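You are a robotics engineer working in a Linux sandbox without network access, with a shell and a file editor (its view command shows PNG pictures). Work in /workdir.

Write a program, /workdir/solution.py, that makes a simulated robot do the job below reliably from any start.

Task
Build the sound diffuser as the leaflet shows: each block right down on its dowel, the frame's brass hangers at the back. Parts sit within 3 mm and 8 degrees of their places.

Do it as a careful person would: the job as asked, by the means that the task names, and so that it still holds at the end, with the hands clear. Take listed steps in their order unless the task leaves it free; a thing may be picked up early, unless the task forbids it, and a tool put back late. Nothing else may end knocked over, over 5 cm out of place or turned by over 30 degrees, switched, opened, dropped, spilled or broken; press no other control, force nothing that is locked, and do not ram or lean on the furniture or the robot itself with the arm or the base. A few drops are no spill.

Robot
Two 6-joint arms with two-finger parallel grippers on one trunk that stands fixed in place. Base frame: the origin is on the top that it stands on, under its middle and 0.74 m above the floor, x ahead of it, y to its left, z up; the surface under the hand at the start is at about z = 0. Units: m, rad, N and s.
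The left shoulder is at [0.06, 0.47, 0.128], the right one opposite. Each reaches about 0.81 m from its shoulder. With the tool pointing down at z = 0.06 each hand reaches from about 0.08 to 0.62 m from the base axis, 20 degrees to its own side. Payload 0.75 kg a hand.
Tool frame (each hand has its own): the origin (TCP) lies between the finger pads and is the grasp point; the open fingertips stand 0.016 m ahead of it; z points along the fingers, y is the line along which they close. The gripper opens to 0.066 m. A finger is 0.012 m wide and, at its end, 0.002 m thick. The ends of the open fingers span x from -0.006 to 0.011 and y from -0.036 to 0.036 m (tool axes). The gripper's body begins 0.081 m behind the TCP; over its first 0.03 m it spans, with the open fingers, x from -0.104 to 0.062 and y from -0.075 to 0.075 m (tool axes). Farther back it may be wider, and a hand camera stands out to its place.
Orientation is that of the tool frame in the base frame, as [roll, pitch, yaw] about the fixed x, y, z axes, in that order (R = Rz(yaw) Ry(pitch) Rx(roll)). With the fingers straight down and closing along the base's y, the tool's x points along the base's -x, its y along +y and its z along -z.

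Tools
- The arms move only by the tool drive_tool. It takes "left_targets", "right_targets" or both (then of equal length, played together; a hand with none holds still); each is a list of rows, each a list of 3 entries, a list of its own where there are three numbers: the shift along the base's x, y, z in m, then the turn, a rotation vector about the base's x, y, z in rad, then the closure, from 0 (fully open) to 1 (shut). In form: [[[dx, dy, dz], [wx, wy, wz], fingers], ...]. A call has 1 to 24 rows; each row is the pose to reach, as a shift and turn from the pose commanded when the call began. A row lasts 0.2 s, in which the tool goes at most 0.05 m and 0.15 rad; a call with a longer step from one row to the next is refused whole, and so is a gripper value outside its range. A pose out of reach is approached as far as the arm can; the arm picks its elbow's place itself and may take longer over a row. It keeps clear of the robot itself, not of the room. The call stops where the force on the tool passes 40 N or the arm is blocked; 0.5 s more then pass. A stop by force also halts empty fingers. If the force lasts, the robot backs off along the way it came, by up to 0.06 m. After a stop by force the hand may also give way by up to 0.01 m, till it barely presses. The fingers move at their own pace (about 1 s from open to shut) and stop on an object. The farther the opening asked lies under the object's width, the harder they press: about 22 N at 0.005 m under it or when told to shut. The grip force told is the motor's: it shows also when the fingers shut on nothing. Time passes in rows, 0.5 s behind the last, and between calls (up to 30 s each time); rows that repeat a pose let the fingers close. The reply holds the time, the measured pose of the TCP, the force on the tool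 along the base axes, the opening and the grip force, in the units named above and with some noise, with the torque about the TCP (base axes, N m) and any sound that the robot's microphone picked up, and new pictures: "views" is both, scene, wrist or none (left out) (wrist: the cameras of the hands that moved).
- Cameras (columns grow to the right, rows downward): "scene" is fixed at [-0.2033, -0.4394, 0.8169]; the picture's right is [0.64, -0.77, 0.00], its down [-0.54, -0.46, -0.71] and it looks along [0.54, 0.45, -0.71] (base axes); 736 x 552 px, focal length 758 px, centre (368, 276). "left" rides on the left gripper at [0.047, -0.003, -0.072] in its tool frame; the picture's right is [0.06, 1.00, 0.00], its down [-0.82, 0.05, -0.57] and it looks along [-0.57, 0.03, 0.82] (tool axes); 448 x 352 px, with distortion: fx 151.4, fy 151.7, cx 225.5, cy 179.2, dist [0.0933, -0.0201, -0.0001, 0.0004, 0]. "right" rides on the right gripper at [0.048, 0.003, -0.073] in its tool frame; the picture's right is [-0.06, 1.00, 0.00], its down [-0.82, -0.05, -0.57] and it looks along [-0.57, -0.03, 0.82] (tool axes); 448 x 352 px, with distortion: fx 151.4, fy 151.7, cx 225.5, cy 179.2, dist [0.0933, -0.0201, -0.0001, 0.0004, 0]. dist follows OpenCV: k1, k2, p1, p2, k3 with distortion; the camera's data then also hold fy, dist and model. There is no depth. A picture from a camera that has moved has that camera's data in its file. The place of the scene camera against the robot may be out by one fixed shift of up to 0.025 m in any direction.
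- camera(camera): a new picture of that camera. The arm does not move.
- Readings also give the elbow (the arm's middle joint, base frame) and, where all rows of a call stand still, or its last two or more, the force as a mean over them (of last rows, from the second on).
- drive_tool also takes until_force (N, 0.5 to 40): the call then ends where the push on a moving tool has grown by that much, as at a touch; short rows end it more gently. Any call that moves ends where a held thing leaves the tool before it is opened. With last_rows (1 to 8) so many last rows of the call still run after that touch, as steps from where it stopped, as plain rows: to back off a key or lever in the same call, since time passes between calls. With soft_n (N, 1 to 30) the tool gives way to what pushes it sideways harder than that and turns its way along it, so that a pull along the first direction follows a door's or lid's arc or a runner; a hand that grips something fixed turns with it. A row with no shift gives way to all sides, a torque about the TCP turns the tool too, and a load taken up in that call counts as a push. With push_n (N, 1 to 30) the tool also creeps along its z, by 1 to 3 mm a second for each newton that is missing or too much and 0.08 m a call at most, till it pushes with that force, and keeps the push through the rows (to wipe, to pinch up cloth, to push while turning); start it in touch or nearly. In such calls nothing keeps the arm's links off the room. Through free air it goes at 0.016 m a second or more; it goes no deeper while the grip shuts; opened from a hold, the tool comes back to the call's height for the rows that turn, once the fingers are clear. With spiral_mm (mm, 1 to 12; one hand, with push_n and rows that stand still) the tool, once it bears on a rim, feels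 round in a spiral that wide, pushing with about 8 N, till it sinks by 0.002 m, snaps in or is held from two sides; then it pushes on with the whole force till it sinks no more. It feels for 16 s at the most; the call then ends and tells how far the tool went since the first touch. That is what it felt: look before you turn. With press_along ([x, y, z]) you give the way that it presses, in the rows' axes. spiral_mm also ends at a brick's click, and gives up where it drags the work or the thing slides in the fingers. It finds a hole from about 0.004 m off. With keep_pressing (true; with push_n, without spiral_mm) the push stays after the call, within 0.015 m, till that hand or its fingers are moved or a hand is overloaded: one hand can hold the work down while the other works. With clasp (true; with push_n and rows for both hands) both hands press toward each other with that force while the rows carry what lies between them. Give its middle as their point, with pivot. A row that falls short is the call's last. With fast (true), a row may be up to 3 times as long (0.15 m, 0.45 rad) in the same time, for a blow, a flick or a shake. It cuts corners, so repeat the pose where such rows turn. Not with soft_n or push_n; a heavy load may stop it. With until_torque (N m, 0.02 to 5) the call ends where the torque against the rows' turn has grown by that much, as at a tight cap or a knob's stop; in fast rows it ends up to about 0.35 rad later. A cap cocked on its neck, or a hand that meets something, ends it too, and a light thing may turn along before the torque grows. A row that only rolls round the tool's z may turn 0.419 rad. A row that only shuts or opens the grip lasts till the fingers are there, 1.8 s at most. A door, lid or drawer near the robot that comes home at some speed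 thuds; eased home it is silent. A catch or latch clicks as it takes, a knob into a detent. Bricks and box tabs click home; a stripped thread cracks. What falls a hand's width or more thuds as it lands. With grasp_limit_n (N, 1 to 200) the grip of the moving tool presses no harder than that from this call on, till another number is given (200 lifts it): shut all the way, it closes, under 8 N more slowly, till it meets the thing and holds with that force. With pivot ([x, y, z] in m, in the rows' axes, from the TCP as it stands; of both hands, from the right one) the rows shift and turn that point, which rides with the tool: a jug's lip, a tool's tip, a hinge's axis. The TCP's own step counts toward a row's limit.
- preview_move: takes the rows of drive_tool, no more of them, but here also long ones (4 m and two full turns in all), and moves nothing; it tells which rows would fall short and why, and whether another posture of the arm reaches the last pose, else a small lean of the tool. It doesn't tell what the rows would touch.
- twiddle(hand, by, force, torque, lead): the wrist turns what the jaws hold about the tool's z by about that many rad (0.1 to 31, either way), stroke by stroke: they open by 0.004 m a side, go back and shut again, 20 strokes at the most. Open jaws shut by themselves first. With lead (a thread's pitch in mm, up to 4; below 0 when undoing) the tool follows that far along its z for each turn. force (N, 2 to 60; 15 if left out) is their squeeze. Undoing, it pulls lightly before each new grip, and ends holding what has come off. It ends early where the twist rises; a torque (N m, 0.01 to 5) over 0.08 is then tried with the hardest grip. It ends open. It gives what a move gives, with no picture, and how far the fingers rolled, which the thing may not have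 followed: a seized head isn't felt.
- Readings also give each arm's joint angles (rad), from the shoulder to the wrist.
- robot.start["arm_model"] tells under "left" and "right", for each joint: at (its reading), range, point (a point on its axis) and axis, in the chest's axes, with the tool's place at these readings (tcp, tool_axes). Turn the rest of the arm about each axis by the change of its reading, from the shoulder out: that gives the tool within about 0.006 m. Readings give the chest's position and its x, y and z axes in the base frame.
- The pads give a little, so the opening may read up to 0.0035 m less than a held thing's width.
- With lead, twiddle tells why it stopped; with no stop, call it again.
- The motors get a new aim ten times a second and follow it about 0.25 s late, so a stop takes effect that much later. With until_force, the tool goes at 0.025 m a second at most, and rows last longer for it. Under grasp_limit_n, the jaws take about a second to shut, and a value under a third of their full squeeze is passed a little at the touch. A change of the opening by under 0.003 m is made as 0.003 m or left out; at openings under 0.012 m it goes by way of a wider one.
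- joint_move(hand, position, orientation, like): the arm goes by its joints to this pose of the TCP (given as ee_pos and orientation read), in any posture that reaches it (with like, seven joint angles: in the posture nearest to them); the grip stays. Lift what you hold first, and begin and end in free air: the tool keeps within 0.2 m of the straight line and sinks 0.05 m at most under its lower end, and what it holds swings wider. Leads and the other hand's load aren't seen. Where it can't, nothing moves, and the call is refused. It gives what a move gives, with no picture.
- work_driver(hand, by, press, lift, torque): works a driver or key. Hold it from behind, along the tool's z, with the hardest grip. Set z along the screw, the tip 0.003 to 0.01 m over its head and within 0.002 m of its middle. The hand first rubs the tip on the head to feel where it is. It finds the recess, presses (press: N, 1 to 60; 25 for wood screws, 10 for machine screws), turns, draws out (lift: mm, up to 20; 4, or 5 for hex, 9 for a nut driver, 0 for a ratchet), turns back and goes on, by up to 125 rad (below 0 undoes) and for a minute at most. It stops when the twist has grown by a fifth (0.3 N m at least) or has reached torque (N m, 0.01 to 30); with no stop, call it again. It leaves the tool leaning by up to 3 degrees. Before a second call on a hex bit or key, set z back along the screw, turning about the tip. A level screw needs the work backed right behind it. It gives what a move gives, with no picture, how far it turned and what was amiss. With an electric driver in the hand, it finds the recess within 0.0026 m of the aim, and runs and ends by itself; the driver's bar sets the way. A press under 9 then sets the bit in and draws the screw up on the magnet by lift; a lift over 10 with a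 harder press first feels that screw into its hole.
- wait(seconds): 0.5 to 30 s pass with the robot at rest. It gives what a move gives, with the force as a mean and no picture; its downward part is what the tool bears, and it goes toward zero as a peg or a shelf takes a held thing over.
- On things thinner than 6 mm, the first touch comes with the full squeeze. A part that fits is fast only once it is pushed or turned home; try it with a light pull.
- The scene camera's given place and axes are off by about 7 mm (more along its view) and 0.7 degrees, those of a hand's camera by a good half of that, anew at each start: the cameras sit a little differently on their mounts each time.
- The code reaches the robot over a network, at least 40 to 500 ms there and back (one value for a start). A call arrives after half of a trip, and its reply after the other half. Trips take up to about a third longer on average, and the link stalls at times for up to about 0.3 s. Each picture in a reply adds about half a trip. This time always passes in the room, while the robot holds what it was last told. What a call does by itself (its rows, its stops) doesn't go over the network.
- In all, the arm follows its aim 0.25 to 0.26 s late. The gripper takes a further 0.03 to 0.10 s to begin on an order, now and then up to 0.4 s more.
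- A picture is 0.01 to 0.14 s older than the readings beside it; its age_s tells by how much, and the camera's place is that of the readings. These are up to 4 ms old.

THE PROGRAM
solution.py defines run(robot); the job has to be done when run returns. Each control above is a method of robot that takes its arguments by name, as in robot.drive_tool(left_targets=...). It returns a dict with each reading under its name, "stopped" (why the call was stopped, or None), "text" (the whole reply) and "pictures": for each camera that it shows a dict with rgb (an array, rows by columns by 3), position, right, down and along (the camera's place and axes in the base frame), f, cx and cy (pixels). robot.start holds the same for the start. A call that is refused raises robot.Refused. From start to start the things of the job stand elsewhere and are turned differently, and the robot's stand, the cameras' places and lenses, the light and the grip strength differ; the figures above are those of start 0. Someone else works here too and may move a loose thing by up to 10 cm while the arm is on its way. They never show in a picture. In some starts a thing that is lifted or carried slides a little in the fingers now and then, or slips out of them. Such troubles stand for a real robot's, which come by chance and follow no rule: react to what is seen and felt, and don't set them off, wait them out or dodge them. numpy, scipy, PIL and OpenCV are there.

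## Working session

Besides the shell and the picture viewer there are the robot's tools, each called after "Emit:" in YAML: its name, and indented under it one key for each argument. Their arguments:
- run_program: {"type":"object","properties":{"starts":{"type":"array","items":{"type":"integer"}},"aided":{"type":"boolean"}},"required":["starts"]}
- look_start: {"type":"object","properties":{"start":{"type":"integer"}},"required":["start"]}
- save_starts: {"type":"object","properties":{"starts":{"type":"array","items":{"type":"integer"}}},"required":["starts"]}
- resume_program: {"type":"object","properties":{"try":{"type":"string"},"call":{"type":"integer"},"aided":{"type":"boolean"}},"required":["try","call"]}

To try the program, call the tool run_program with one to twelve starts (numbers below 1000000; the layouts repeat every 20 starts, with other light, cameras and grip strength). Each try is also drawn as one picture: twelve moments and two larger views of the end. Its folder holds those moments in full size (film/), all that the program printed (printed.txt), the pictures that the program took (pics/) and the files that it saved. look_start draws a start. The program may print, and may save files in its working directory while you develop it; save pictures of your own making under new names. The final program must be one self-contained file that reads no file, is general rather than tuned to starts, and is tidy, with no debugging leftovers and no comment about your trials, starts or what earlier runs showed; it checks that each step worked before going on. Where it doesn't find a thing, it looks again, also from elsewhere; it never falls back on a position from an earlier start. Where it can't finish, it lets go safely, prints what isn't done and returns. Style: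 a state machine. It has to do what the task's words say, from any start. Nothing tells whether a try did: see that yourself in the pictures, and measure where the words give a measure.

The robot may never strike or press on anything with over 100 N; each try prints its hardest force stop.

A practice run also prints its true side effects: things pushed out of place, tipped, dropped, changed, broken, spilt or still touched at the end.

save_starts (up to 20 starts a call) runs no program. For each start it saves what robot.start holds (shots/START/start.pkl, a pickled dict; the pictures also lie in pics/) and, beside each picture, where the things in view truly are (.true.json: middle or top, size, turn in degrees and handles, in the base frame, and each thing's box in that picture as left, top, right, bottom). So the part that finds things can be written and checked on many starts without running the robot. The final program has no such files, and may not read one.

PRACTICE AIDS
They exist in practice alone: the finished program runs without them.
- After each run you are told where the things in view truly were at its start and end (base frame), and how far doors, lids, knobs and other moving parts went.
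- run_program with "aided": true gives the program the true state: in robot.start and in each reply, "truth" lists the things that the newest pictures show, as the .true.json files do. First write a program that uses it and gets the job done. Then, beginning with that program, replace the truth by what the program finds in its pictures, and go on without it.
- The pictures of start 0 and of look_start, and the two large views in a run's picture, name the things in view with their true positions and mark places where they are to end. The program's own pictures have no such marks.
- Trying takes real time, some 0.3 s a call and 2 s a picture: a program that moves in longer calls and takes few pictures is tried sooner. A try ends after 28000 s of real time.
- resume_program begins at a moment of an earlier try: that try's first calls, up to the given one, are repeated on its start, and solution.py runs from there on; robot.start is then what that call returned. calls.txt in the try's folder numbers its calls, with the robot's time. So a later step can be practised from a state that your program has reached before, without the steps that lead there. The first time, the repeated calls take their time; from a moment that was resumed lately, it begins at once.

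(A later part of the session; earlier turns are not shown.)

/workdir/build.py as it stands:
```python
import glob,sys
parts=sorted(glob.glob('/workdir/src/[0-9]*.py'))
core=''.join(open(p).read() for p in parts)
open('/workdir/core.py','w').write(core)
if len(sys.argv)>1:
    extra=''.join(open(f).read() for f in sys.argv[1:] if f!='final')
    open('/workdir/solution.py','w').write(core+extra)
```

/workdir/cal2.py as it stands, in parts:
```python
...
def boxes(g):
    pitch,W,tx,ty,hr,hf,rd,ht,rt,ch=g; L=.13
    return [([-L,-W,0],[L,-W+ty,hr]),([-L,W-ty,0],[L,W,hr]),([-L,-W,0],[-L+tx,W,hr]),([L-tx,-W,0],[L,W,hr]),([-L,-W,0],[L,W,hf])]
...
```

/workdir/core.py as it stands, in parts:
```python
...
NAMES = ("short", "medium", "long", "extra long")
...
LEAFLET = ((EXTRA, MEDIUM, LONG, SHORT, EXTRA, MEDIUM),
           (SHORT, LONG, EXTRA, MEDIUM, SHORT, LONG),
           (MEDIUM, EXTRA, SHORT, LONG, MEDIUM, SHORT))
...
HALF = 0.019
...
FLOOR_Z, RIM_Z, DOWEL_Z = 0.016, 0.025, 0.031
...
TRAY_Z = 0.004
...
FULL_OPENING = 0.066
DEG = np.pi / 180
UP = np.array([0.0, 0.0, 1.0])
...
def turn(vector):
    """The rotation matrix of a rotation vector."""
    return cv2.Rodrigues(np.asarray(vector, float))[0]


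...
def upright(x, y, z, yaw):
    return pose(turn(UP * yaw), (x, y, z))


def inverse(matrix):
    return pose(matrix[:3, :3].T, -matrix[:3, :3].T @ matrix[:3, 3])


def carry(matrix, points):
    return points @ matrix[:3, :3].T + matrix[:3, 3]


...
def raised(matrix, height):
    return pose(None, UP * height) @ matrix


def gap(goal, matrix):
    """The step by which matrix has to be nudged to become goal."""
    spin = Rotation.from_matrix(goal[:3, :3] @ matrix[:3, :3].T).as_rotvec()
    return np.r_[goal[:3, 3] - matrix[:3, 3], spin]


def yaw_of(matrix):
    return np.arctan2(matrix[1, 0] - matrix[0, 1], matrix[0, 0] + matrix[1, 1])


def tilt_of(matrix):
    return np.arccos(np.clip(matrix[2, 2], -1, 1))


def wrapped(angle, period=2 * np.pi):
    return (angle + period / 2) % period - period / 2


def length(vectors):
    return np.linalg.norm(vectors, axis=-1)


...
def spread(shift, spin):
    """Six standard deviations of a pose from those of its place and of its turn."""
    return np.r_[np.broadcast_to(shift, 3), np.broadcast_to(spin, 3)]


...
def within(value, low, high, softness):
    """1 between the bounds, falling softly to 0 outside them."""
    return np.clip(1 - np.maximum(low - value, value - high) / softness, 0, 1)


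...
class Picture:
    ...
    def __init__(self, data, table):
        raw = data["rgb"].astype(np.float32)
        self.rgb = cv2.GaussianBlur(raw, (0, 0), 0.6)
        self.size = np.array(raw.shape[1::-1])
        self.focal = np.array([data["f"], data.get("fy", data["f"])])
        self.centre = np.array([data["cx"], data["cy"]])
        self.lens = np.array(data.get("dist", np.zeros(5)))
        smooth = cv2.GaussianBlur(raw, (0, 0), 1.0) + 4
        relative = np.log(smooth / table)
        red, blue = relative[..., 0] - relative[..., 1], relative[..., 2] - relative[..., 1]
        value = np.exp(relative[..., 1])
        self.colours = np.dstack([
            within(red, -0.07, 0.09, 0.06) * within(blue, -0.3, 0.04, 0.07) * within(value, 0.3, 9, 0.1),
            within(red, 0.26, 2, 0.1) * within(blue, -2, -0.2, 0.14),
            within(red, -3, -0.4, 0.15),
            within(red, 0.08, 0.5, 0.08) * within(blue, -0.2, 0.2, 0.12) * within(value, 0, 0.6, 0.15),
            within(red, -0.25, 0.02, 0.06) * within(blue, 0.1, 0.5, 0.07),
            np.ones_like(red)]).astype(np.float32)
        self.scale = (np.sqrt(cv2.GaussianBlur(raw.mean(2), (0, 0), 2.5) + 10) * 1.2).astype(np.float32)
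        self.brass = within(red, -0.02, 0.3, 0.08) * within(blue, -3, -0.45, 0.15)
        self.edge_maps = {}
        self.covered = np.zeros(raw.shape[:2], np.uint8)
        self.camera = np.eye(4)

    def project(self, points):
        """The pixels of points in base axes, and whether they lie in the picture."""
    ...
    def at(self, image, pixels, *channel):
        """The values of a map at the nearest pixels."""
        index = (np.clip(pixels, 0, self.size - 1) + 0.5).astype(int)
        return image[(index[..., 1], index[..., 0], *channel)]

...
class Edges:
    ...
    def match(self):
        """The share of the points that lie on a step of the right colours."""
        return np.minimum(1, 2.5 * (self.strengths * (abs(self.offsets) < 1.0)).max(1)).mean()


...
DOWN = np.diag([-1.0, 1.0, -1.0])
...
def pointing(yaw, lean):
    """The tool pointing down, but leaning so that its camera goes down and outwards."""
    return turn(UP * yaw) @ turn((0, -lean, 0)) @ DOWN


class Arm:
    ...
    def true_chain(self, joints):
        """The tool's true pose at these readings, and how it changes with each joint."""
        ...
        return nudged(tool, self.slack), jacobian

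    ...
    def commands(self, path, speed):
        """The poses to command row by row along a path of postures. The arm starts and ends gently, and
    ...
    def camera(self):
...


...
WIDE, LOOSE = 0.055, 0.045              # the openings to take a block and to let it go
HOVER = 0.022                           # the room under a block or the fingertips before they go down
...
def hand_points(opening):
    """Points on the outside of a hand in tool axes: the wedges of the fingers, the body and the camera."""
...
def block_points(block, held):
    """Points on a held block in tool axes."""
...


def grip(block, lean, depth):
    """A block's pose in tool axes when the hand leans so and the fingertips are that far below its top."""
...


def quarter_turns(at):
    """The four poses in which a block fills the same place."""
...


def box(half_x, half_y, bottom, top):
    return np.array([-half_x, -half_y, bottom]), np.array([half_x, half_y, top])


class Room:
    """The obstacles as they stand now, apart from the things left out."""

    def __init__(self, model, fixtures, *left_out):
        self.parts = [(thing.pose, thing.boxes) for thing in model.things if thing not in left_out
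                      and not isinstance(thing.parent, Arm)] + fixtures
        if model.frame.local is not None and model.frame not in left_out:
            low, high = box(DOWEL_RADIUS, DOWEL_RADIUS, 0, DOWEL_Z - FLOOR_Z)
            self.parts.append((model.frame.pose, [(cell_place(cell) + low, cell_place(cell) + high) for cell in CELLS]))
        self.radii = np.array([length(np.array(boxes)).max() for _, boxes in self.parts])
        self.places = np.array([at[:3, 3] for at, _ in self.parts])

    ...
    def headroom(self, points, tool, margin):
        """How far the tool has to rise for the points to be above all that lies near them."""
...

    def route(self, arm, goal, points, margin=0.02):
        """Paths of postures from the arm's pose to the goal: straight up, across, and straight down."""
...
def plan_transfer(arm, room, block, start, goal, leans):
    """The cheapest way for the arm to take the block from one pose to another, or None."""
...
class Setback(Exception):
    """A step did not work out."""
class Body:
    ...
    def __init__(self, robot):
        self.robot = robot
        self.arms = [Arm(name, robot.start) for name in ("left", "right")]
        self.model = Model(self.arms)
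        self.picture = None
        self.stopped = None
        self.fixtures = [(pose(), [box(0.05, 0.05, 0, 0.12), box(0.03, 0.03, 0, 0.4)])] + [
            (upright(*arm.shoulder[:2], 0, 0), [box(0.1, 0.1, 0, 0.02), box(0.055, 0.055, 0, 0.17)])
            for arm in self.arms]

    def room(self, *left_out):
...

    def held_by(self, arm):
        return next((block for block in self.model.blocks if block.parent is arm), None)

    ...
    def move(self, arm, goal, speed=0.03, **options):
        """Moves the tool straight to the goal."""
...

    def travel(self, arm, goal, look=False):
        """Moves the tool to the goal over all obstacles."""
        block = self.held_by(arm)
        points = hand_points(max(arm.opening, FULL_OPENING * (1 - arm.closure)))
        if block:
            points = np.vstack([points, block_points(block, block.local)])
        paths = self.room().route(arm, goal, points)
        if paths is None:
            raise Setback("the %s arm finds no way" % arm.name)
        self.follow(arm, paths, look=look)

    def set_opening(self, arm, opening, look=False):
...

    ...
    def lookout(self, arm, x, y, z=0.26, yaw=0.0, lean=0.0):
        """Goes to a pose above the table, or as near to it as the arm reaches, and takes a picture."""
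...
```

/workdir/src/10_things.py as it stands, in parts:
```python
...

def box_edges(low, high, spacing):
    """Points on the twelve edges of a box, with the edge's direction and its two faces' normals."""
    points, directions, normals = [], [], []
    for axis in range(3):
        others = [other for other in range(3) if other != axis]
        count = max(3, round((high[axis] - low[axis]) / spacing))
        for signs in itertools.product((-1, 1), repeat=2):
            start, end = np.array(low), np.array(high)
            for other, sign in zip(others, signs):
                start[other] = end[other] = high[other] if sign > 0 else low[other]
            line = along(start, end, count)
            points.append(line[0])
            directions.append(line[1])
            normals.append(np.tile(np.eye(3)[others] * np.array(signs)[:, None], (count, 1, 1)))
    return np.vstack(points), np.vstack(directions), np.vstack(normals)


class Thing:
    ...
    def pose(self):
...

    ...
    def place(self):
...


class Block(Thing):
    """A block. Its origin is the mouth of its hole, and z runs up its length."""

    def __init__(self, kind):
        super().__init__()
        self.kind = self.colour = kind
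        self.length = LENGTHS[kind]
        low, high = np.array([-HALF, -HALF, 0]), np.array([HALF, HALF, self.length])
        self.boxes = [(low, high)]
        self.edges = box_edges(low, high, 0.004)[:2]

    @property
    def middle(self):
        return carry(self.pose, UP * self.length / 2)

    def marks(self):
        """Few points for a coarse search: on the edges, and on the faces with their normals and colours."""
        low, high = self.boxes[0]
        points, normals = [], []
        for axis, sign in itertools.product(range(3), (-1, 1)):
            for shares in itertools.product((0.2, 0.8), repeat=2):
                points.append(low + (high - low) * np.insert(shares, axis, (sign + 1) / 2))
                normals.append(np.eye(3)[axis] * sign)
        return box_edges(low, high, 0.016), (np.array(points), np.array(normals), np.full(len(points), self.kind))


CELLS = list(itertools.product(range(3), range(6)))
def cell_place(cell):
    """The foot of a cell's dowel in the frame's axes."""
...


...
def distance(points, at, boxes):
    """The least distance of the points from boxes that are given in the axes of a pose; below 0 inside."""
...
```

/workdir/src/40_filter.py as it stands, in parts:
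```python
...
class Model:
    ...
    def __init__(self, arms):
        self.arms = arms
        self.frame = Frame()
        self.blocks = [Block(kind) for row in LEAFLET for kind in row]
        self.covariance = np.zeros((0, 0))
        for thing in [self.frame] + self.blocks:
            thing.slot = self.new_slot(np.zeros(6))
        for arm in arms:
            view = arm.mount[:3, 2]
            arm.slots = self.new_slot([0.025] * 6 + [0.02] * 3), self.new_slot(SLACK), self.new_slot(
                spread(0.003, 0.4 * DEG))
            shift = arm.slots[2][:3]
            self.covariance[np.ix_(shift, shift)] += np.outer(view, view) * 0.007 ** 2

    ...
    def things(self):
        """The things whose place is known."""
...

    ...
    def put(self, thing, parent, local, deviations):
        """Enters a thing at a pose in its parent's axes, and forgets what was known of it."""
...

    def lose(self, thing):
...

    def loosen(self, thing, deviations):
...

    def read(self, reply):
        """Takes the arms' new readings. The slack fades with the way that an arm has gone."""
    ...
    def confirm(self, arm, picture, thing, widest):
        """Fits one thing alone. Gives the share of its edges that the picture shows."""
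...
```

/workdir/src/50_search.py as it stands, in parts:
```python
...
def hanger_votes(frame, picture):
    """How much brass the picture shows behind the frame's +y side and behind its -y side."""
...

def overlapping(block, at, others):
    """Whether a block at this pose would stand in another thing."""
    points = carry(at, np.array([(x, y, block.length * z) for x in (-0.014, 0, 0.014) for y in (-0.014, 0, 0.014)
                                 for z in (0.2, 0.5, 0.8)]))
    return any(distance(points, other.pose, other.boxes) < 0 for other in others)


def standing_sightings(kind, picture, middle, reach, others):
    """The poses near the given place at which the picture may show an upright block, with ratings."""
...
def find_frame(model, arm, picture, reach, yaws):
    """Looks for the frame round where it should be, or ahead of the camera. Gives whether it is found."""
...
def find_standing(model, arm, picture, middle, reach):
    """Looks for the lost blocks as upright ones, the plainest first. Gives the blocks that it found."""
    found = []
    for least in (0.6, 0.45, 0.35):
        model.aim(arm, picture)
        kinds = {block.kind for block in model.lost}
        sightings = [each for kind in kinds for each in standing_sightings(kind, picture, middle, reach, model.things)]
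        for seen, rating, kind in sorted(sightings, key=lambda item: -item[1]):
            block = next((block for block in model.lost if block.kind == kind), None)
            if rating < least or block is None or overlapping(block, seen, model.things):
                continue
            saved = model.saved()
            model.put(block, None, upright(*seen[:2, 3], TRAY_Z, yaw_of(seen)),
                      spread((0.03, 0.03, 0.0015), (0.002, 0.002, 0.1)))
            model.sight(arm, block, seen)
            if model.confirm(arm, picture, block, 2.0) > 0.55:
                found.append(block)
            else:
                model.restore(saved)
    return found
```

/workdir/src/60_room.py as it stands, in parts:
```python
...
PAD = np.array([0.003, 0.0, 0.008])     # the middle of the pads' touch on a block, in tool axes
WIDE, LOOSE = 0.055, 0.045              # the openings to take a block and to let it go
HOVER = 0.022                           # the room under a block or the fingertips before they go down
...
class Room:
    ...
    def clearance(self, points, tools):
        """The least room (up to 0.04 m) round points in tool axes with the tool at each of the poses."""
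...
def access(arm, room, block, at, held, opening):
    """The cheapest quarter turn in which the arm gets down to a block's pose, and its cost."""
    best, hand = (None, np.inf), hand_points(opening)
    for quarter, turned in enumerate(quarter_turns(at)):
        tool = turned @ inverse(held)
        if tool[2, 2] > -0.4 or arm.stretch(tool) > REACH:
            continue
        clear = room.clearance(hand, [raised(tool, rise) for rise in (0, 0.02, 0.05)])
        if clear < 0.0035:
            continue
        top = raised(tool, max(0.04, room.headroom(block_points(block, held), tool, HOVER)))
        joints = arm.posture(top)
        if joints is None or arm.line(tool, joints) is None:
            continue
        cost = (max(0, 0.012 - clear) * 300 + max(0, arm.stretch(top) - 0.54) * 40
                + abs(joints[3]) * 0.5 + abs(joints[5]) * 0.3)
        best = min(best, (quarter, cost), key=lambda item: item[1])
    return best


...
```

```bash
cd /workdir; python3 - <<'EOF'
p='src/10_things.py'; s=open(p).read()
s=s.replace('''class Block(Thing):''','''class Fixture(Thing):
    """Something that only stands in the way."""

    def __init__(self, local, *boxes):
        super().__init__()
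        self.local, self.boxes = local, boxes


class Block(Thing):''')
s=s.replace('''def box_edges(''','''def box(half_x, half_y, bottom, top):
    return np.array([-half_x, -half_y, bottom]), np.array([half_x, half_y, top])


def box_edges(''')
s=s.replace('''        low, high = np.array([-HALF, -HALF, 0]), np.array([HALF, HALF, self.length])
        self.boxes = [(low, high)]
        self.edges = box_edges(low, high, 0.004)[:2]
''','''        self.boxes = [box(HALF, HALF, 0, self.length)]
        self.edges = box_edges(*self.boxes[0], 0.004)[:2]
''')
open(p,'w').write(s)

p='src/60_room.py'; s=open(p).read()
s=s.replace('''def box(half_x, half_y, bottom, top):
    return np.array([-half_x, -half_y, bottom]), np.array([half_x, half_y, top])


''','')
s=s.replace('''    def __init__(self, model, fixtures, *left_out):
        self.parts = [(thing.pose, thing.boxes) for thing in model.things if thing not in left_out
                      and not isinstance(thing.parent, Arm)] + fixtures
''','''    def __init__(self, model, *left_out):
        self.parts = [(thing.pose, thing.boxes) for thing in model.things + model.fixtures
                      if thing not in left_out and not isinstance(thing.parent, Arm)]
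''')
s=s.replace('''        self.radii = np.array([length(np.array(boxes)).max() for _, boxes in self.parts])''','''        self.radii = np.array([length(abs(np.array(boxes)).max(1)).max() for _, boxes in self.parts])''')
open(p,'w').write(s)

p='src/70_body.py'; s=open(p).read()
a=s.index("        self.fixtures = [(pose()"); b=s.index("    def held_by")
s=s[:a]+"\n"+s[b:]
s=s.replace("self.room().route","Room(self.model).route")
open(p,'w').write(s)

p='src/40_filter.py'; s=open(p).read()
s=s.replace('''        self.covariance = np.zeros((0, 0))
''','''        self.fixtures = [Fixture(pose(), box(0.05, 0.05, 0, 0.12), box(0.03, 0.03, 0, 0.3))] + [
            Fixture(upright(*arm.shoulder[:2], 0, 0), box(0.1, 0.1, 0, 0.02), box(0.055, 0.055, 0, 0.17))
            for arm in arms]
        self.covariance = np.zeros((0, 0))
''')
open(p,'w').write(s)

p='src/20_picture.py'; s=open(p).read()
s=s.replace('''        self.edge_maps = {}
''','''        self.paper = within(red, -0.25, 0.0, 0.06) * within(blue, 0.1, 0.5, 0.07) * within(value, 0.6, 9, 0.1)
        self.edge_maps = {}
''')
open(p,'w').write(s)

p='src/50_search.py'; s=open(p).read()
s=s.replace('''def overlapping(''','''def find_leaflet(model, picture):
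    """Finds the foot of the leaflet, which leans on its stand behind the frame, and enters it as an obstacle."""
    xs = np.arange(0.115, 0.4, 0.004) + model.frame.place[0]
    ys = np.arange(-0.4, 0.4, 0.01) + model.frame.place[1]
    pixels, inside = picture.project(np.stack([*np.meshgrid(xs, ys), np.zeros((len(ys), len(xs)))], -1))
    white = cv2.blur(picture.at(picture.paper, pixels) * inside, (5, 1)) > 0.55
    feet = np.c_[xs[white.argmax(1)], ys][white.any(1)]
    best = feet[:0]
    for a, b in itertools.combinations(feet[::3], 2):
        slope = (b[0] - a[0]) / (b[1] - a[1])
        near = feet[abs(feet[:, 0] - a[0] - slope * (feet[:, 1] - a[1])) < 0.008]
        best = near if len(near) > len(best) and abs(slope) < 0.5 else best
    if len(best) >= 12:
        line, middle = np.polyfit(best[:, 1], best[:, 0], 1), (best[0, 1] + best[-1, 1]) / 2
        half = max(0.21, 0.42 - (best[-1, 1] - best[0, 1]) / 2)
        foot = upright(np.polyval(line, middle), middle, 0, -np.arctan(line[0])) @ pose(turn((0, 30 * DEG, 0)))
        model.fixtures.append(Fixture(foot @ pose(None, (0.045, 0, 0)), box(0.05, half, 0, 0.3)))
    return len(best) >= 12


def overlapping(''')
s=s.replace('''        sightings = [each for kind in kinds for each in standing_sightings(kind, picture, middle, reach, model.things)]
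''','''        others = model.things + model.fixtures
        sightings = [each for kind in kinds for each in standing_sightings(kind, picture, middle, reach, others)]
''')
s=s.replace("overlapping(block, seen, model.things):","overlapping(block, seen, model.things + model.fixtures):")
s=s.replace("model.confirm(arm, picture, block, 2.0) > 0.55","model.confirm(arm, picture, block, 2.0) > 0.68")
open(p,'w').write(s)
EOF
cat > src/80_job.py <<'EOF'


# ---------------------------------------------------------------- the job

LEANS = (0, 8, 15, 22, 30)


class Job(Body):
    """The state machine. Each state is a method that gives the next one."""

    def __init__(self, robot):
        super().__init__(robot)
        self.frame = self.model.frame
        self.block = self.cell = self.spot = self.transfer = None

    def run(self):
        state = self.survey
        while state:
            state = state()

    def watch(self, arm):
        return self.model.watch(arm, self.picture)

    def side(self, arm):
        return np.sign(arm.shoulder[1])

    def park(self, arm):
        if abs(arm.pose[1, 3]) < 0.36 or arm.pose[2, 3] < 0.18 or arm.pose[1, 3] * self.side(arm) < 0:
            self.travel(arm, pose(pointing(0, 0), (0.27, 0.42 * self.side(arm), 0.25)))

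    def use(self, arm):
        for other in self.arms:
            if other is not arm:
                self.park(other)

    def survey(self):
        model, (left, right) = self.model, self.arms
        self.use(left)
        self.lookout(left, 0.28, 0.08)
        if not find_frame(model, left, self.picture, 0.13, np.arange(-114, -65, 4) * DEG):
            raise Setback("no frame")
        self.watch(left)
        x, y = self.frame.place[:2]
        self.lookout(left, x + 0.03, y, 0.22)
        self.watch(left)
        if np.diff(hanger_votes(self.frame, self.picture)) > 0:
            self.frame.local = self.frame.local @ upright(0, 0, 0, np.pi)
        self.lookout(left, x - 0.02, y + 0.02, 0.2, 0, 25 * DEG)
        self.watch(left)
        find_leaflet(model, self.picture)
        for arm in self.arms:
            side = self.side(arm)
            self.use(arm)
            if arm is right:
                self.lookout(arm, x + 0.02, y - 0.05, 0.22)
                find_frame(model, arm, self.picture, 0.05, yaw_of(self.frame.pose) + np.arange(-12, 13, 4) * DEG)
                self.watch(arm)
            self.lookout(arm, x, y + 0.05 * side, 0.2, -side * 70 * DEG, 15 * DEG)
            self.watch(arm)
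            for ahead, aside in ((0.03, 0.25), (0.08, 0.31)):
                self.lookout(arm, x + ahead, y + aside * side, 0.24)
                self.watch(arm)
                for block in model.blocks:
                    if block.misses:
                        model.lose(block)
                find_standing(model, arm, self.picture, arm.camera[:3, 3] + (0.05, 0, 0), 0.17)
                self.watch(arm)
        return self.choose

    def cell_pose(self, cell):
        return self.frame.pose @ pose(None, cell_place(cell))

    def goal_pose(self):
        return self.spot if self.cell is None else self.cell_pose(self.cell)

    def choose(self):
        cells = [cell for cell in CELLS if cell not in self.frame.seated]
        if not cells:
            return self.finish
        kind = min(LEAFLET[row][column] for row, column in cells)
        cells = [cell for cell in cells if LEAFLET[cell[0]][cell[1]] == kind]
        blocks = [block for block in self.model.things[1:] if block.kind == kind and block.parent is None]
        last = self.transfer.arm if self.transfer else self.arms[1]
        for arm in sorted(self.arms, key=lambda arm: arm is not last):
            own = [block for block in blocks if (block.place[1] - self.frame.place[1]) * self.side(arm) > 0]
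            for block in sorted(own, key=lambda block: block.place[0]):
                cell = max(cells, key=lambda cell: self.cell_pose(cell)[1, 3] * self.side(arm))
                transfer = plan_transfer(arm, Room(self.model, block), block, block.pose, self.cell_pose(cell), LEANS)
                if transfer:
                    self.block, self.cell, self.transfer = block, cell, transfer
                    return self.pick
        raise Setback("no plan")

    def grip_pose(self, height=0.0):
        return raised(quarter_turns(self.block.pose)[self.transfer.take] @ inverse(self.transfer.held), height)

    def pick(self):
        arm, block, model = self.transfer.arm, self.block, self.model
        self.use(arm)
        arm.closure = 1 - WIDE / FULL_OPENING
        self.travel(arm, self.grip_pose(0.055), look=True)
        self.watch(arm)
        self.move(arm, self.grip_pose(0.03))
        self.move(arm, self.grip_pose(), look=True)
        self.watch(arm)
        if length(gap(self.grip_pose(), arm.pose)[:3]) > 0.002:
            self.move(arm, self.grip_pose())
        self.set_opening(arm, 0.0)
        held = inverse(arm.pose) @ quarter_turns(block.pose)[self.transfer.take]
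        held[1, 3] = 0
        model.put(block, arm, held, spread(0.002, 2 * DEG))
        rise = Room(model).headroom(block_points(block, held), arm.pose, HOVER)
        self.move(arm, raised(arm.pose, max(rise, 0.03)), look=True)
        self.watch(arm)
        return self.seat

    def put_pose(self, height=0.0):
        return raised(quarter_turns(self.goal_pose())[self.transfer.put] @ inverse(self.block.local), height)

    def misfit(self):
        return gap(quarter_turns(self.goal_pose())[self.transfer.put], self.block.pose)

    def steer(self, arm, height, tolerance, looks):
        for attempt in range(6):
            self.move(arm, self.put_pose(height), speed=0.015, look=attempt < looks)
            if attempt < looks:
                self.watch(arm)
            misfit = self.misfit()
            if length(misfit[:2]) < tolerance and length(misfit[3:]) < 0.7 * DEG:
                return True
        return False

    def seat(self):
        arm, block, model = self.transfer.arm, self.block, self.model
        row, column = self.cell
        dowel = DOWEL_Z - FLOOR_Z
        top = max([dowel] + [other.length for cell, other in self.frame.seated.items()
                             if abs(cell[0] - row) <= 1 and abs(cell[1] - column) <= 1])
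        self.travel(arm, self.put_pose(top + HOVER), look=True)
        model.loosen(block, spread(0.001, 1 * DEG))
        self.watch(arm)
        self.steer(arm, top + 0.005, 0.0004, 2)
        if top > dowel:
            self.steer(arm, dowel + 0.005, 0.0004, 1)
        self.move(arm, self.put_pose(-0.006), speed=0.008, free=False, look=True)
        model.loosen(block, spread(0.002, 1 * DEG))
        model.loosen(self.frame, spread((0.001, 0.001, 0), (0, 0, 0.5 * DEG)))
        self.watch(arm)
        if self.misfit()[2] < -0.002:
            self.move(arm, self.put_pose(-0.02), speed=0.008, free=False, look=True)
            model.loosen(block, spread(0.002, 1 * DEG))
            self.watch(arm)
        held = inverse(self.frame.pose) @ block.pose
        self.set_opening(arm, LOOSE)
        model.put(block, self.frame, held, spread(0.002, 2 * DEG))
        self.frame.seated[self.cell] = block
        self.move(arm, raised(arm.pose, 0.05), look=True)
        self.watch(arm)
        return self.choose

    def finish(self):
        for arm in self.arms:
            self.park(arm)


def run(robot):
    Job(robot).run()
EOF
cat > dev.py <<'EOF'


# ================================================================ development only
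import pickle, time, os, sys, traceback, copy
np.set_printoptions(suppress=True, linewidth=200, precision=2)
LOGF = open('log.txt', 'w')
def note(*a): print(*a, file=LOGF, flush=True)
def mm(g): return '[%s|%s]' % (' '.join('%.2f' % x for x in g[:3] * 1e3), ' '.join('%.2f' % x for x in g[3:] / DEG))
def draw(pic, found, sc=2, text=''):
    im = cv2.resize(np.clip(255 * (pic.rgb[:, :, ::-1] / 255) ** .75, 0, 255).astype(np.uint8), None, fx=sc, fy=sc, interpolation=cv2.INTER_CUBIC)
    for e in found:
        ok = (e.strengths * (abs(e.offsets) < 1)).max(1) > .25
        for u, o in zip(e.pixels, ok): cv2.circle(im, tuple(int(round((a + .5) * sc - .5)) for a in u), 1, (0, 255, 0) if o else (0, 0, 255), -1)
        u = e.pixels.mean(0) * sc; cv2.putText(im, '%d' % (100 * e.match()), (int(u[0]) - 10, int(u[1])), 0, .45, (255, 255, 255), 1)
    cv2.putText(im, text, (5, im.shape[0] - 8), 0, .6, (0, 255, 255), 1)
    return im
class Tap:
    def __init__(s, robot, replay=()):
        s.robot, s.calls, s.replay = robot, [], list(replay)
        s.start = s.replay.pop(0) if s.replay else robot.start
        s.last = s.start; s.Refused = getattr(robot, 'Refused', Exception)
    def __getattr__(s, name):
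        def call(**k):
            r = s.replay.pop(0)[2] if s.replay else getattr(s.robot, name)(**k)
            s.calls.append((name, k, r)); s.last = r
            return r
        return call
class Dev(Job):
    limit = 99
    def n(s): return len(s.robot.calls)
    def take_in(s, arm, reply):
        super().take_in(arm, reply)
        if s.stopped: note('   STOPPED', s.n(), s.stopped)
        t = reply.get('text', '')
        if 'sound' in t or 'heard' in t: note('   SOUND', s.n(), [l for l in t.split('\n') if 'sound' in l or 'heard' in l])
    def follow(s, arm, paths, *a, **k):
        super().follow(arm, paths, *a, **k)
        if paths:
            end = paths[-1][-1]
            note('   %d t%.0f %s at %s err %s dq %s F %s op %.1f%s' % (s.n(), s.robot.last['time_s'], arm.name[0], (arm.pose[:3, 3] * 1e3).round().astype(int), mm(gap(arm.pose, arm.true_chain(end)[0])), ((arm.joints - end) * 1e3).round(1), arm.force, arm.opening * 1e3, '' if k.get('free', True) else ' CONTACT'))
    def watch(s, arm):
        cam = arm.camera; b = s.held_by(arm); before = b.local if b else None
        snap = copy.deepcopy(s.model); snap.covariance = snap.covariance.astype(np.float32)
        f = super().watch(arm)
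        g = gap(arm.camera, cam)
        lab = lambda t: 'g' if t is arm else 'F' if t is s.frame else ('*' if t is s.block else '') + 'smlx'[t.kind]
        note('   %d WATCH cam %s %s' % (s.n(), mm(g), ' '.join('%s%d' % (lab(e.thing), 100 * e.match()) for e in f)), 'held ' + mm(gap(b.local, before)) if b else '')
        cv2.imwrite('o_%03d.jpg' % s.n(), draw(s.picture, f, 2, str(s.n())))
        return f
    def misfit(s):
        g = super().misfit(); note('   misfit', mm(-g)); return g
    def truth(s):
        T = s.robot.last.get('truth') or []
        fr = [t for t in T if 'frame' in t['name']]
        if not fr or s.block is None or s.block.local is None: return
        off = carry(s.frame.pose, np.array([0, .0129, 0])) - fr[0]['centre']; off[2] = 0
        c = [t for t in T if t['name'] == NAMES[s.block.kind] + ' block']
        if c:
            t = min(c, key=lambda t: length(s.block.middle - off - t['centre']))
            note('   truth', t['centre'], 'yaw', t['yaw'], 'tilt', t['tilt'], 'est-true', ((s.block.middle - off - t['centre']) * 1e3).round(1), 'frame', fr[0]['centre'], fr[0]['yaw'])
def traced(name):
    def state(s):
        note('== %s call %d t %.0f real %.0f cpu %.0f' % (name, s.n(), s.robot.last['time_s'], time.time() - T0, time.process_time()))
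        if name == 'choose' and len(s.frame.seated) >= s.limit: return s.finish
        try:
            nxt = getattr(Job, name)(s)
        except Setback as e:
            note('   SETBACK', e); raise
        if name == 'choose' and s.transfer and s.block:
            t = s.transfer; note('   plan', t.arm.name, NAMES[s.block.kind], (s.block.place * 1e3).round(), '->', s.cell, 'lean %.0f' % ((np.pi - tilt_of(t.held)) / DEG), 'tip %.1f' % (1e3 * (s.block.length - carry(inverse(t.held), np.array([.01, 0, .0175]))[2])), 'cost %.1f' % t.cost)
        elif name == 'survey':
            note('   lost', len(s.model.lost), 'frame', s.frame.place * 1e3, yaw_of(s.frame.pose) / DEG, 'fixtures', [f.place * 1e3 for f in s.model.fixtures[3:]])
        else: s.truth()
        if s.block is not None and s.block.parent is s.frame and s.cell and name != 'choose':
            g = gap(s.block.pose, s.cell_pose(s.cell)); g[3:] = np.r_[np.cross(UP, s.block.pose[:3, 2])[:2], wrapped(yaw_of(s.block.pose) - yaw_of(s.frame.pose), np.pi / 2)]
            note('   SEATED', s.cell, mm(g))
        return nxt
    state.__name__ = name
    setattr(Dev, name, state)
for name in STATES if 'STATES' in globals() else 'survey choose pick seat finish'.split():
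    if hasattr(Job, name): traced(name)
T0 = time.time()
def run(robot):
    tap = Tap(robot); job = Dev(tap); job.limit = LIMIT
    try:
        job.run()
    except Exception:
        note(traceback.format_exc()); print(traceback.format_exc()[-600:])
    finally:
        pickle.dump([tap.start] + tap.calls, open('calls.pkl', 'wb'))
        print('seated', len(job.frame.seated), 'calls', len(tap.calls))
EOF
echo "LIMIT = 2" > cfg.py; python3 build.py dev.py cfg.py
cat > fake.py <<'EOF'
"""kinematic stand-in without pictures: only for catching errors in planning"""
import pickle,sys,time
from core import *
st=pickle.load(open('shots/0/start.pkl','rb'))
class R: start=st
j=Job(R); m=j.model
T=st['truth'] if 'truth' in st else None
m.put(m.frame,None,upright(.29,.054,0,-92*DEG),np.ones(6)*1e-3)
P={0:[(.253,.337),(.26,.27),(.261,-.15),(.26,-.22),(.26,-.29)],1:[(.246,.405),(.318,.414),(.333,.274),(.329,-.222),(.33,-.29)],2:[(.324,.343),(.401,.283),(.331,-.15),(.402,-.22)],3:[(.388,.423),(.395,.354),(.399,-.151),(.401,-.288)]}
for b in m.blocks: m.put(b,None,upright(*P[b.kind].pop(),TRAY_Z,0.05),np.ones(6)*1e-3)
for i in range(18):
    t0=time.time(); j.choose(); t=j.transfer
    print(t.arm.name,j.block.kind,j.block.place,j.cell,'lean %.0f'%((np.pi-tilt_of(t.held))/DEG),'tip %.1f' % (1e3 * (j.block.length - carry(inverse(t.held), np.array([.01, 0, .0175]))[2])),'yaws',[round(yaw_of(x@pose(DOWN))/DEG) for x in (j.grip_pose(),quarter_turns(j.goal_pose())[t.put]@inverse(t.held))],round(t.cost,1),round(time.time()-t0,2),end=' ')
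    t0=time.time(); p=Room(m).route(t.arm,j.grip_pose(.055),hand_points(WIDE)); print([len(x) for x in p],len([c for x in p for c in t.arm.commands(x,.04)]),round(time.time()-t0,2))
    m.put(j.block,m.frame,pose(None,cell_place(j.cell)),np.ones(6)*1e-3); m.frame.seated[j.cell]=j.block
EOF
python3 fake.py
```

```text
right 0 [ 0.26  -0.29   0.004] (2, 5) lean 15 tip 16.0 yaws [3, 88] 4.5 0.27 [17] 9 0.08
right 0 [ 0.26  -0.22   0.004] (1, 4) lean 8 tip 16.0 yaws [3, 88] 3.7 0.41 [17] 10 0.08
right 0 [ 0.261 -0.15   0.004] (0, 3) lean 15 tip 16.0 yaws [3, 88] 5.0 0.18 [21] 12 0.09
left 0 [0.26  0.27  0.004] (1, 0) lean 8 tip 16.0 yaws [3, -92] 4.1 0.79 [25] 12 0.09Traceback (most recent call last):
  File "/workdir/fake.py", line 12, in <module>
    t0=time.time(); j.choose(); t=j.transfer
                    ~~~~~~~~^^
  File "/workdir/core.py", line 1329, in choose
    raise Setback("no plan")
core.Setback: no plan
```

```bash
cd /workdir; cat > f4.py <<'EOF'
exec(open('fake.py').read().split('for i in range(18)')[0])
b=[x for x in m.blocks if x.kind==0 and x.place[1]>.3][0]; arm=j.arms[0]; room=Room(m,b)
for lean in (0,8,15):
  for depth in (.0195,.016):
    held=grip(b,lean*DEG,depth)
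    for at,op in ((b.pose,WIDE),(j.cell_pose((2,2)),LOOSE)):
        out=[]
        for t in quarter_turns(at):
            tool=t@inverse(held); P=carry(tool,hand_points(op))
            d=[(distance(P,*p),k) for k,p in enumerate(room.parts)]; dm,k=min(d)
            i=np.argmin([distance(P[i:i+1],*room.parts[k]) for i in range(len(P))])
            out.append('%d: %.1f #%d %s'%(yaw_of(tool@pose(DOWN))/DEG,dm*1e3,k,(hand_points(op)[i]*1e3).round()))
        print(lean,depth,out)
EOF
python3 f4.py
```

```text
0 0.0195 ['2: 2.0 #17 [ -1.  47. -22.]', '92: -3.5 #16 [ -3. -58. -48.]', '-177: 2.0 #17 [ -1. -47. -22.]', '-87: -3.5 #16 [ -3.  58. -48.]']
0 0.0195 ['-92: 1.5 #0 [ -6. -22.  18.]', '-2: 7.7 #21 [  2. -28.  12.]', '88: 1.5 #0 [-6. 22. 18.]', '178: 7.7 #21 [ 2. 28. 12.]']
0 0.016 ['2: 2.0 #17 [ -1.  47. -22.]', '92: -0.1 #16 [ -2. -52. -34.]', '-177: 2.0 #17 [ -1. -47. -22.]', '-87: -0.1 #16 [ -2.  52. -34.]']
0 0.016 ['-92: 5.0 #0 [ -6. -22.  18.]', '-2: 8.7 #21 [  2. -28.  12.]', '88: 5.0 #0 [-6. 22. 18.]', '178: 8.7 #21 [ 2. 28. 12.]']
8 0.0195 ['2: 2.0 #17 [ -1.  47. -22.]', '92: -2.3 #16 [ -3. -58. -48.]', '-177: -3.9 #16 [ 64.  -8. -56.]', '-87: -2.3 #16 [ -3.  58. -48.]']
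8 0.0195 ['-92: 1.4 #0 [ 11. -22.  18.]', '-2: 7.9 #21 [  2. -28.  12.]', '88: 1.4 #0 [11. 22. 18.]', '178: 7.9 #21 [ 2. 28. 12.]']
8 0.016 ['2: 2.0 #17 [ 19.  47. -22.]', '92: -0.1 #16 [ -2. -52. -34.]', '-177: -0.4 #16 [ 64.  -8. -56.]', '-87: -0.1 #16 [ -2.  52. -34.]']
8 0.016 ['-92: 4.9 #0 [ 11. -22.  18.]', '-2: 9.2 #21 [  2. -28.  12.]', '88: 4.9 #0 [11. 22. 18.]', '178: 9.2 #21 [ 2. 28. 12.]']
15 0.0195 ['2: 2.0 #17 [ -1.  47. -22.]', '92: -2.4 #16 [ -3. -58. -48.]', '-177: -12.2 #16 [ 64.  -8. -56.]', '-87: -2.4 #16 [ -3.  58. -48.]']
15 0.0195 ['-92: 1.2 #0 [ 11. -22.  18.]', '-2: 8.1 #21 [  2. -28.  12.]', '88: 1.2 #0 [11. 22. 18.]', '178: 8.1 #21 [ 2. 28. 12.]']
15 0.016 ['2: 2.0 #17 [ -1.  47. -22.]', '92: -0.1 #16 [-25. -52. -34.]', '-177: -8.7 #16 [ 64.  -8. -56.]', '-87: -0.1 #16 [-25.  52. -34.]']
15 0.016 ['-92: 4.7 #0 [ 11. -22.  18.]', '-2: 9.2 #21 [ 12. -28.  12.]', '88: 4.7 #0 [11. 22. 18.]', '178: 9.2 #21 [12. 28. 12.]']
```

```bash
cd /workdir; python3 - <<'EOF'
p='src/60_room.py'; s=open(p).read()
s=s.replace("WIDE, LOOSE = 0.055, 0.045              # the openings to take a block and to let it go","WIDE, LOOSE = 0.048, 0.045              # the least opening to take a block, and that to let it go")
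s=s.replace("max(0, 0.012 - clear) * 300","max(0, 0.01 - clear) * 200")
s=s.replace("if clear < 0.0035:","if clear < 0.003:")
open(p,'w').write(s)
p='src/80_job.py'; s=open(p).read()
s=s.replace('''        arm.closure = 1 - WIDE / FULL_OPENING
''','''        spare = Room(model, block).clearance(hand_points(WIDE), [self.grip_pose()]) - (WIDE / 2 - HALF)
        arm.closure = 1 - (WIDE + np.clip(spare, 0, 0.012)) / FULL_OPENING
''')
open(p,'w').write(s)
EOF
python3 build.py dev.py cfg.py; python3 fake.py
```

```text
right 0 [ 0.26  -0.29   0.004] (2, 5) lean 15 tip 16.0 yaws [3, 88] 3.3 0.24 [17] 9 0.08
right 0 [ 0.26  -0.22   0.004] (1, 4) lean 8 tip 19.5 yaws [3, 88] 2.8 0.47 [17] 10 0.08
right 0 [ 0.261 -0.15   0.004] (0, 3) lean 15 tip 16.0 yaws [3, 88] 3.9 0.2 [21] 12 0.09
left 0 [0.253 0.337 0.004] (1, 0) lean 15 tip 19.5 yaws [3, -92] 3.2 0.38 [24] 11 0.09
left 0 [0.26  0.27  0.004] (2, 2) lean 15 tip 19.5 yaws [-87, -2] 2.5 0.38 [19, 3] 16 0.1
left 1 [0.246 0.405 0.004] (2, 0) lean 15 tip 27.0 yaws [3, -2] 0.8 0.17 [18] 9 0.08
left 1 [0.318 0.414 0.004] (0, 1) lean 15 tip 27.0 yaws [3, -92] 1.8 0.47 [15] 9 0.08
left 1 [0.333 0.274 0.004] (1, 3) lean 15 tip 16.0 yaws [3, -92] 3.2 0.68 [23] 12 0.09
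right 1 [ 0.329 -0.222  0.004] (0, 5) lean 8 tip 27.0 yaws [93, 88] 1.9 0.58 [21] 15 0.09
right 1 [ 0.33  -0.29   0.004] (2, 4) lean 15 tip 16.0 yaws [3, 88] 2.6 0.61 [14] 8 0.08
right 2 [ 0.331 -0.15   0.004] (1, 5) lean 15 tip 27.0 yaws [3, -2] 1.0 0.19 [17] 11 0.08
right 2 [ 0.402 -0.22   0.004] (2, 3) lean 15 tip 16.0 yaws [93, 88] 2.9 0.56 [24] 15 0.08
left 2 [0.324 0.343 0.004] (1, 1) lean 15 tip 27.0 yaws [3, -2] 0.8 0.23 [20] 10 0.08
left 2 [0.401 0.283 0.004] (0, 2) lean 8 tip 27.0 yaws [-87, -92] 2.2 0.72 [16] 14 0.08
left 3 [0.388 0.423 0.004] (0, 0) lean 15 tip 27.0 yaws [3, -2] 0.5 0.21 [13] 7 0.08
left 3 [0.395 0.354 0.004] (2, 1) lean 15 tip 27.0 yaws [3, -2] 0.7 0.15 [17] 9 0.08
right 3 [ 0.399 -0.151  0.004] (0, 4) lean 22 tip 27.0 yaws [3, 88] 1.3 0.33 [16] 10 0.08
right 3 [ 0.401 -0.288  0.004] (1, 2) lean 30 tip 19.5 yaws [3, 88] 5.1 0.16 [16] 7 0.08
```

Emit:
run_program:
  starts: [0]
  aided: true

```text
start 0: the program ran to its end; ended at 101 s after 42 calls; force stops 0; side effects: none; picture: runs/006_start0/film.png
truly, at the start (base frame, m): diffuser frame middle [0.303, 0.054, 0.016], turned -92.0 degrees; extra long block middle [0.388, 0.423, 0.057], turned -83.0 degrees; extra long block middle [0.399, -0.151, 0.057], turned -95.0 degrees; extra long block middle [0.395, 0.354, 0.057], turned -81.0 degrees; long block middle [0.402, -0.22, 0.044], turned -95.0 degrees; long block middle [0.401, 0.283, 0.044], turned -89.0 degrees; extra long block middle [0.401, -0.288, 0.057], turned -92.0 degrees; medium block middle [0.318, 0.414, 0.032], turned -87.0 degrees; long block middle [0.331, -0.15, 0.044], turned -93.0 degrees; long block middle [0.324, 0.343, 0.044], turned -90.0 degrees; medium block middle [0.329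, -0.222, 0.032], turned -95.0 degrees; medium block middle [0.333, 0.274, 0.032], turned -80.0 degrees; medium block middle [0.33, -0.29, 0.032], turned -87.0 degrees; medium block middle [0.246, 0.405, 0.032], turned -88.0 degrees; short block middle [0.261, -0.15, 0.019], turned -91.0 degrees; short block middle [0.253, 0.337, 0.019], turned -80.0 degrees
truly, at the end (base frame, m): diffuser frame middle [0.303, 0.055, 0.016], turned -92.0 degrees; extra long block middle [0.388, 0.423, 0.057], turned -83.0 degrees; extra long block middle [0.399, -0.151, 0.057], turned -95.0 degrees; extra long block middle [0.395, 0.354, 0.057], turned -81.0 degrees; long block middle [0.402, -0.22, 0.044], turned -95.0 degrees; long block middle [0.401, 0.283, 0.044], turned -89.0 degrees; extra long block middle [0.401, -0.288, 0.057], turned -92.0 degrees; medium block middle [0.318, 0.414, 0.032], turned -87.0 degrees; long block middle [0.331, -0.15, 0.044], turned -93.0 degrees; long block middle [0.324, 0.343, 0.044], turned -90.0 degrees; medium block middle [0.329, -0.222, 0.032], turned -95.0 degrees; medium block middle [0.333, 0.274, 0.032], turned -80.0 degrees; medium block middle [0.33, -0.29, 0.032], turned -87.0 degrees; medium block middle [0.246, 0.405, 0.032], turned -88.0 degrees; short block middle [0.288, -0.004, 0.03], turned -2.0 degrees; short block middle [0.253, 0.337, 0.019], turned -80.0 degrees
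seated 2 calls 42
```

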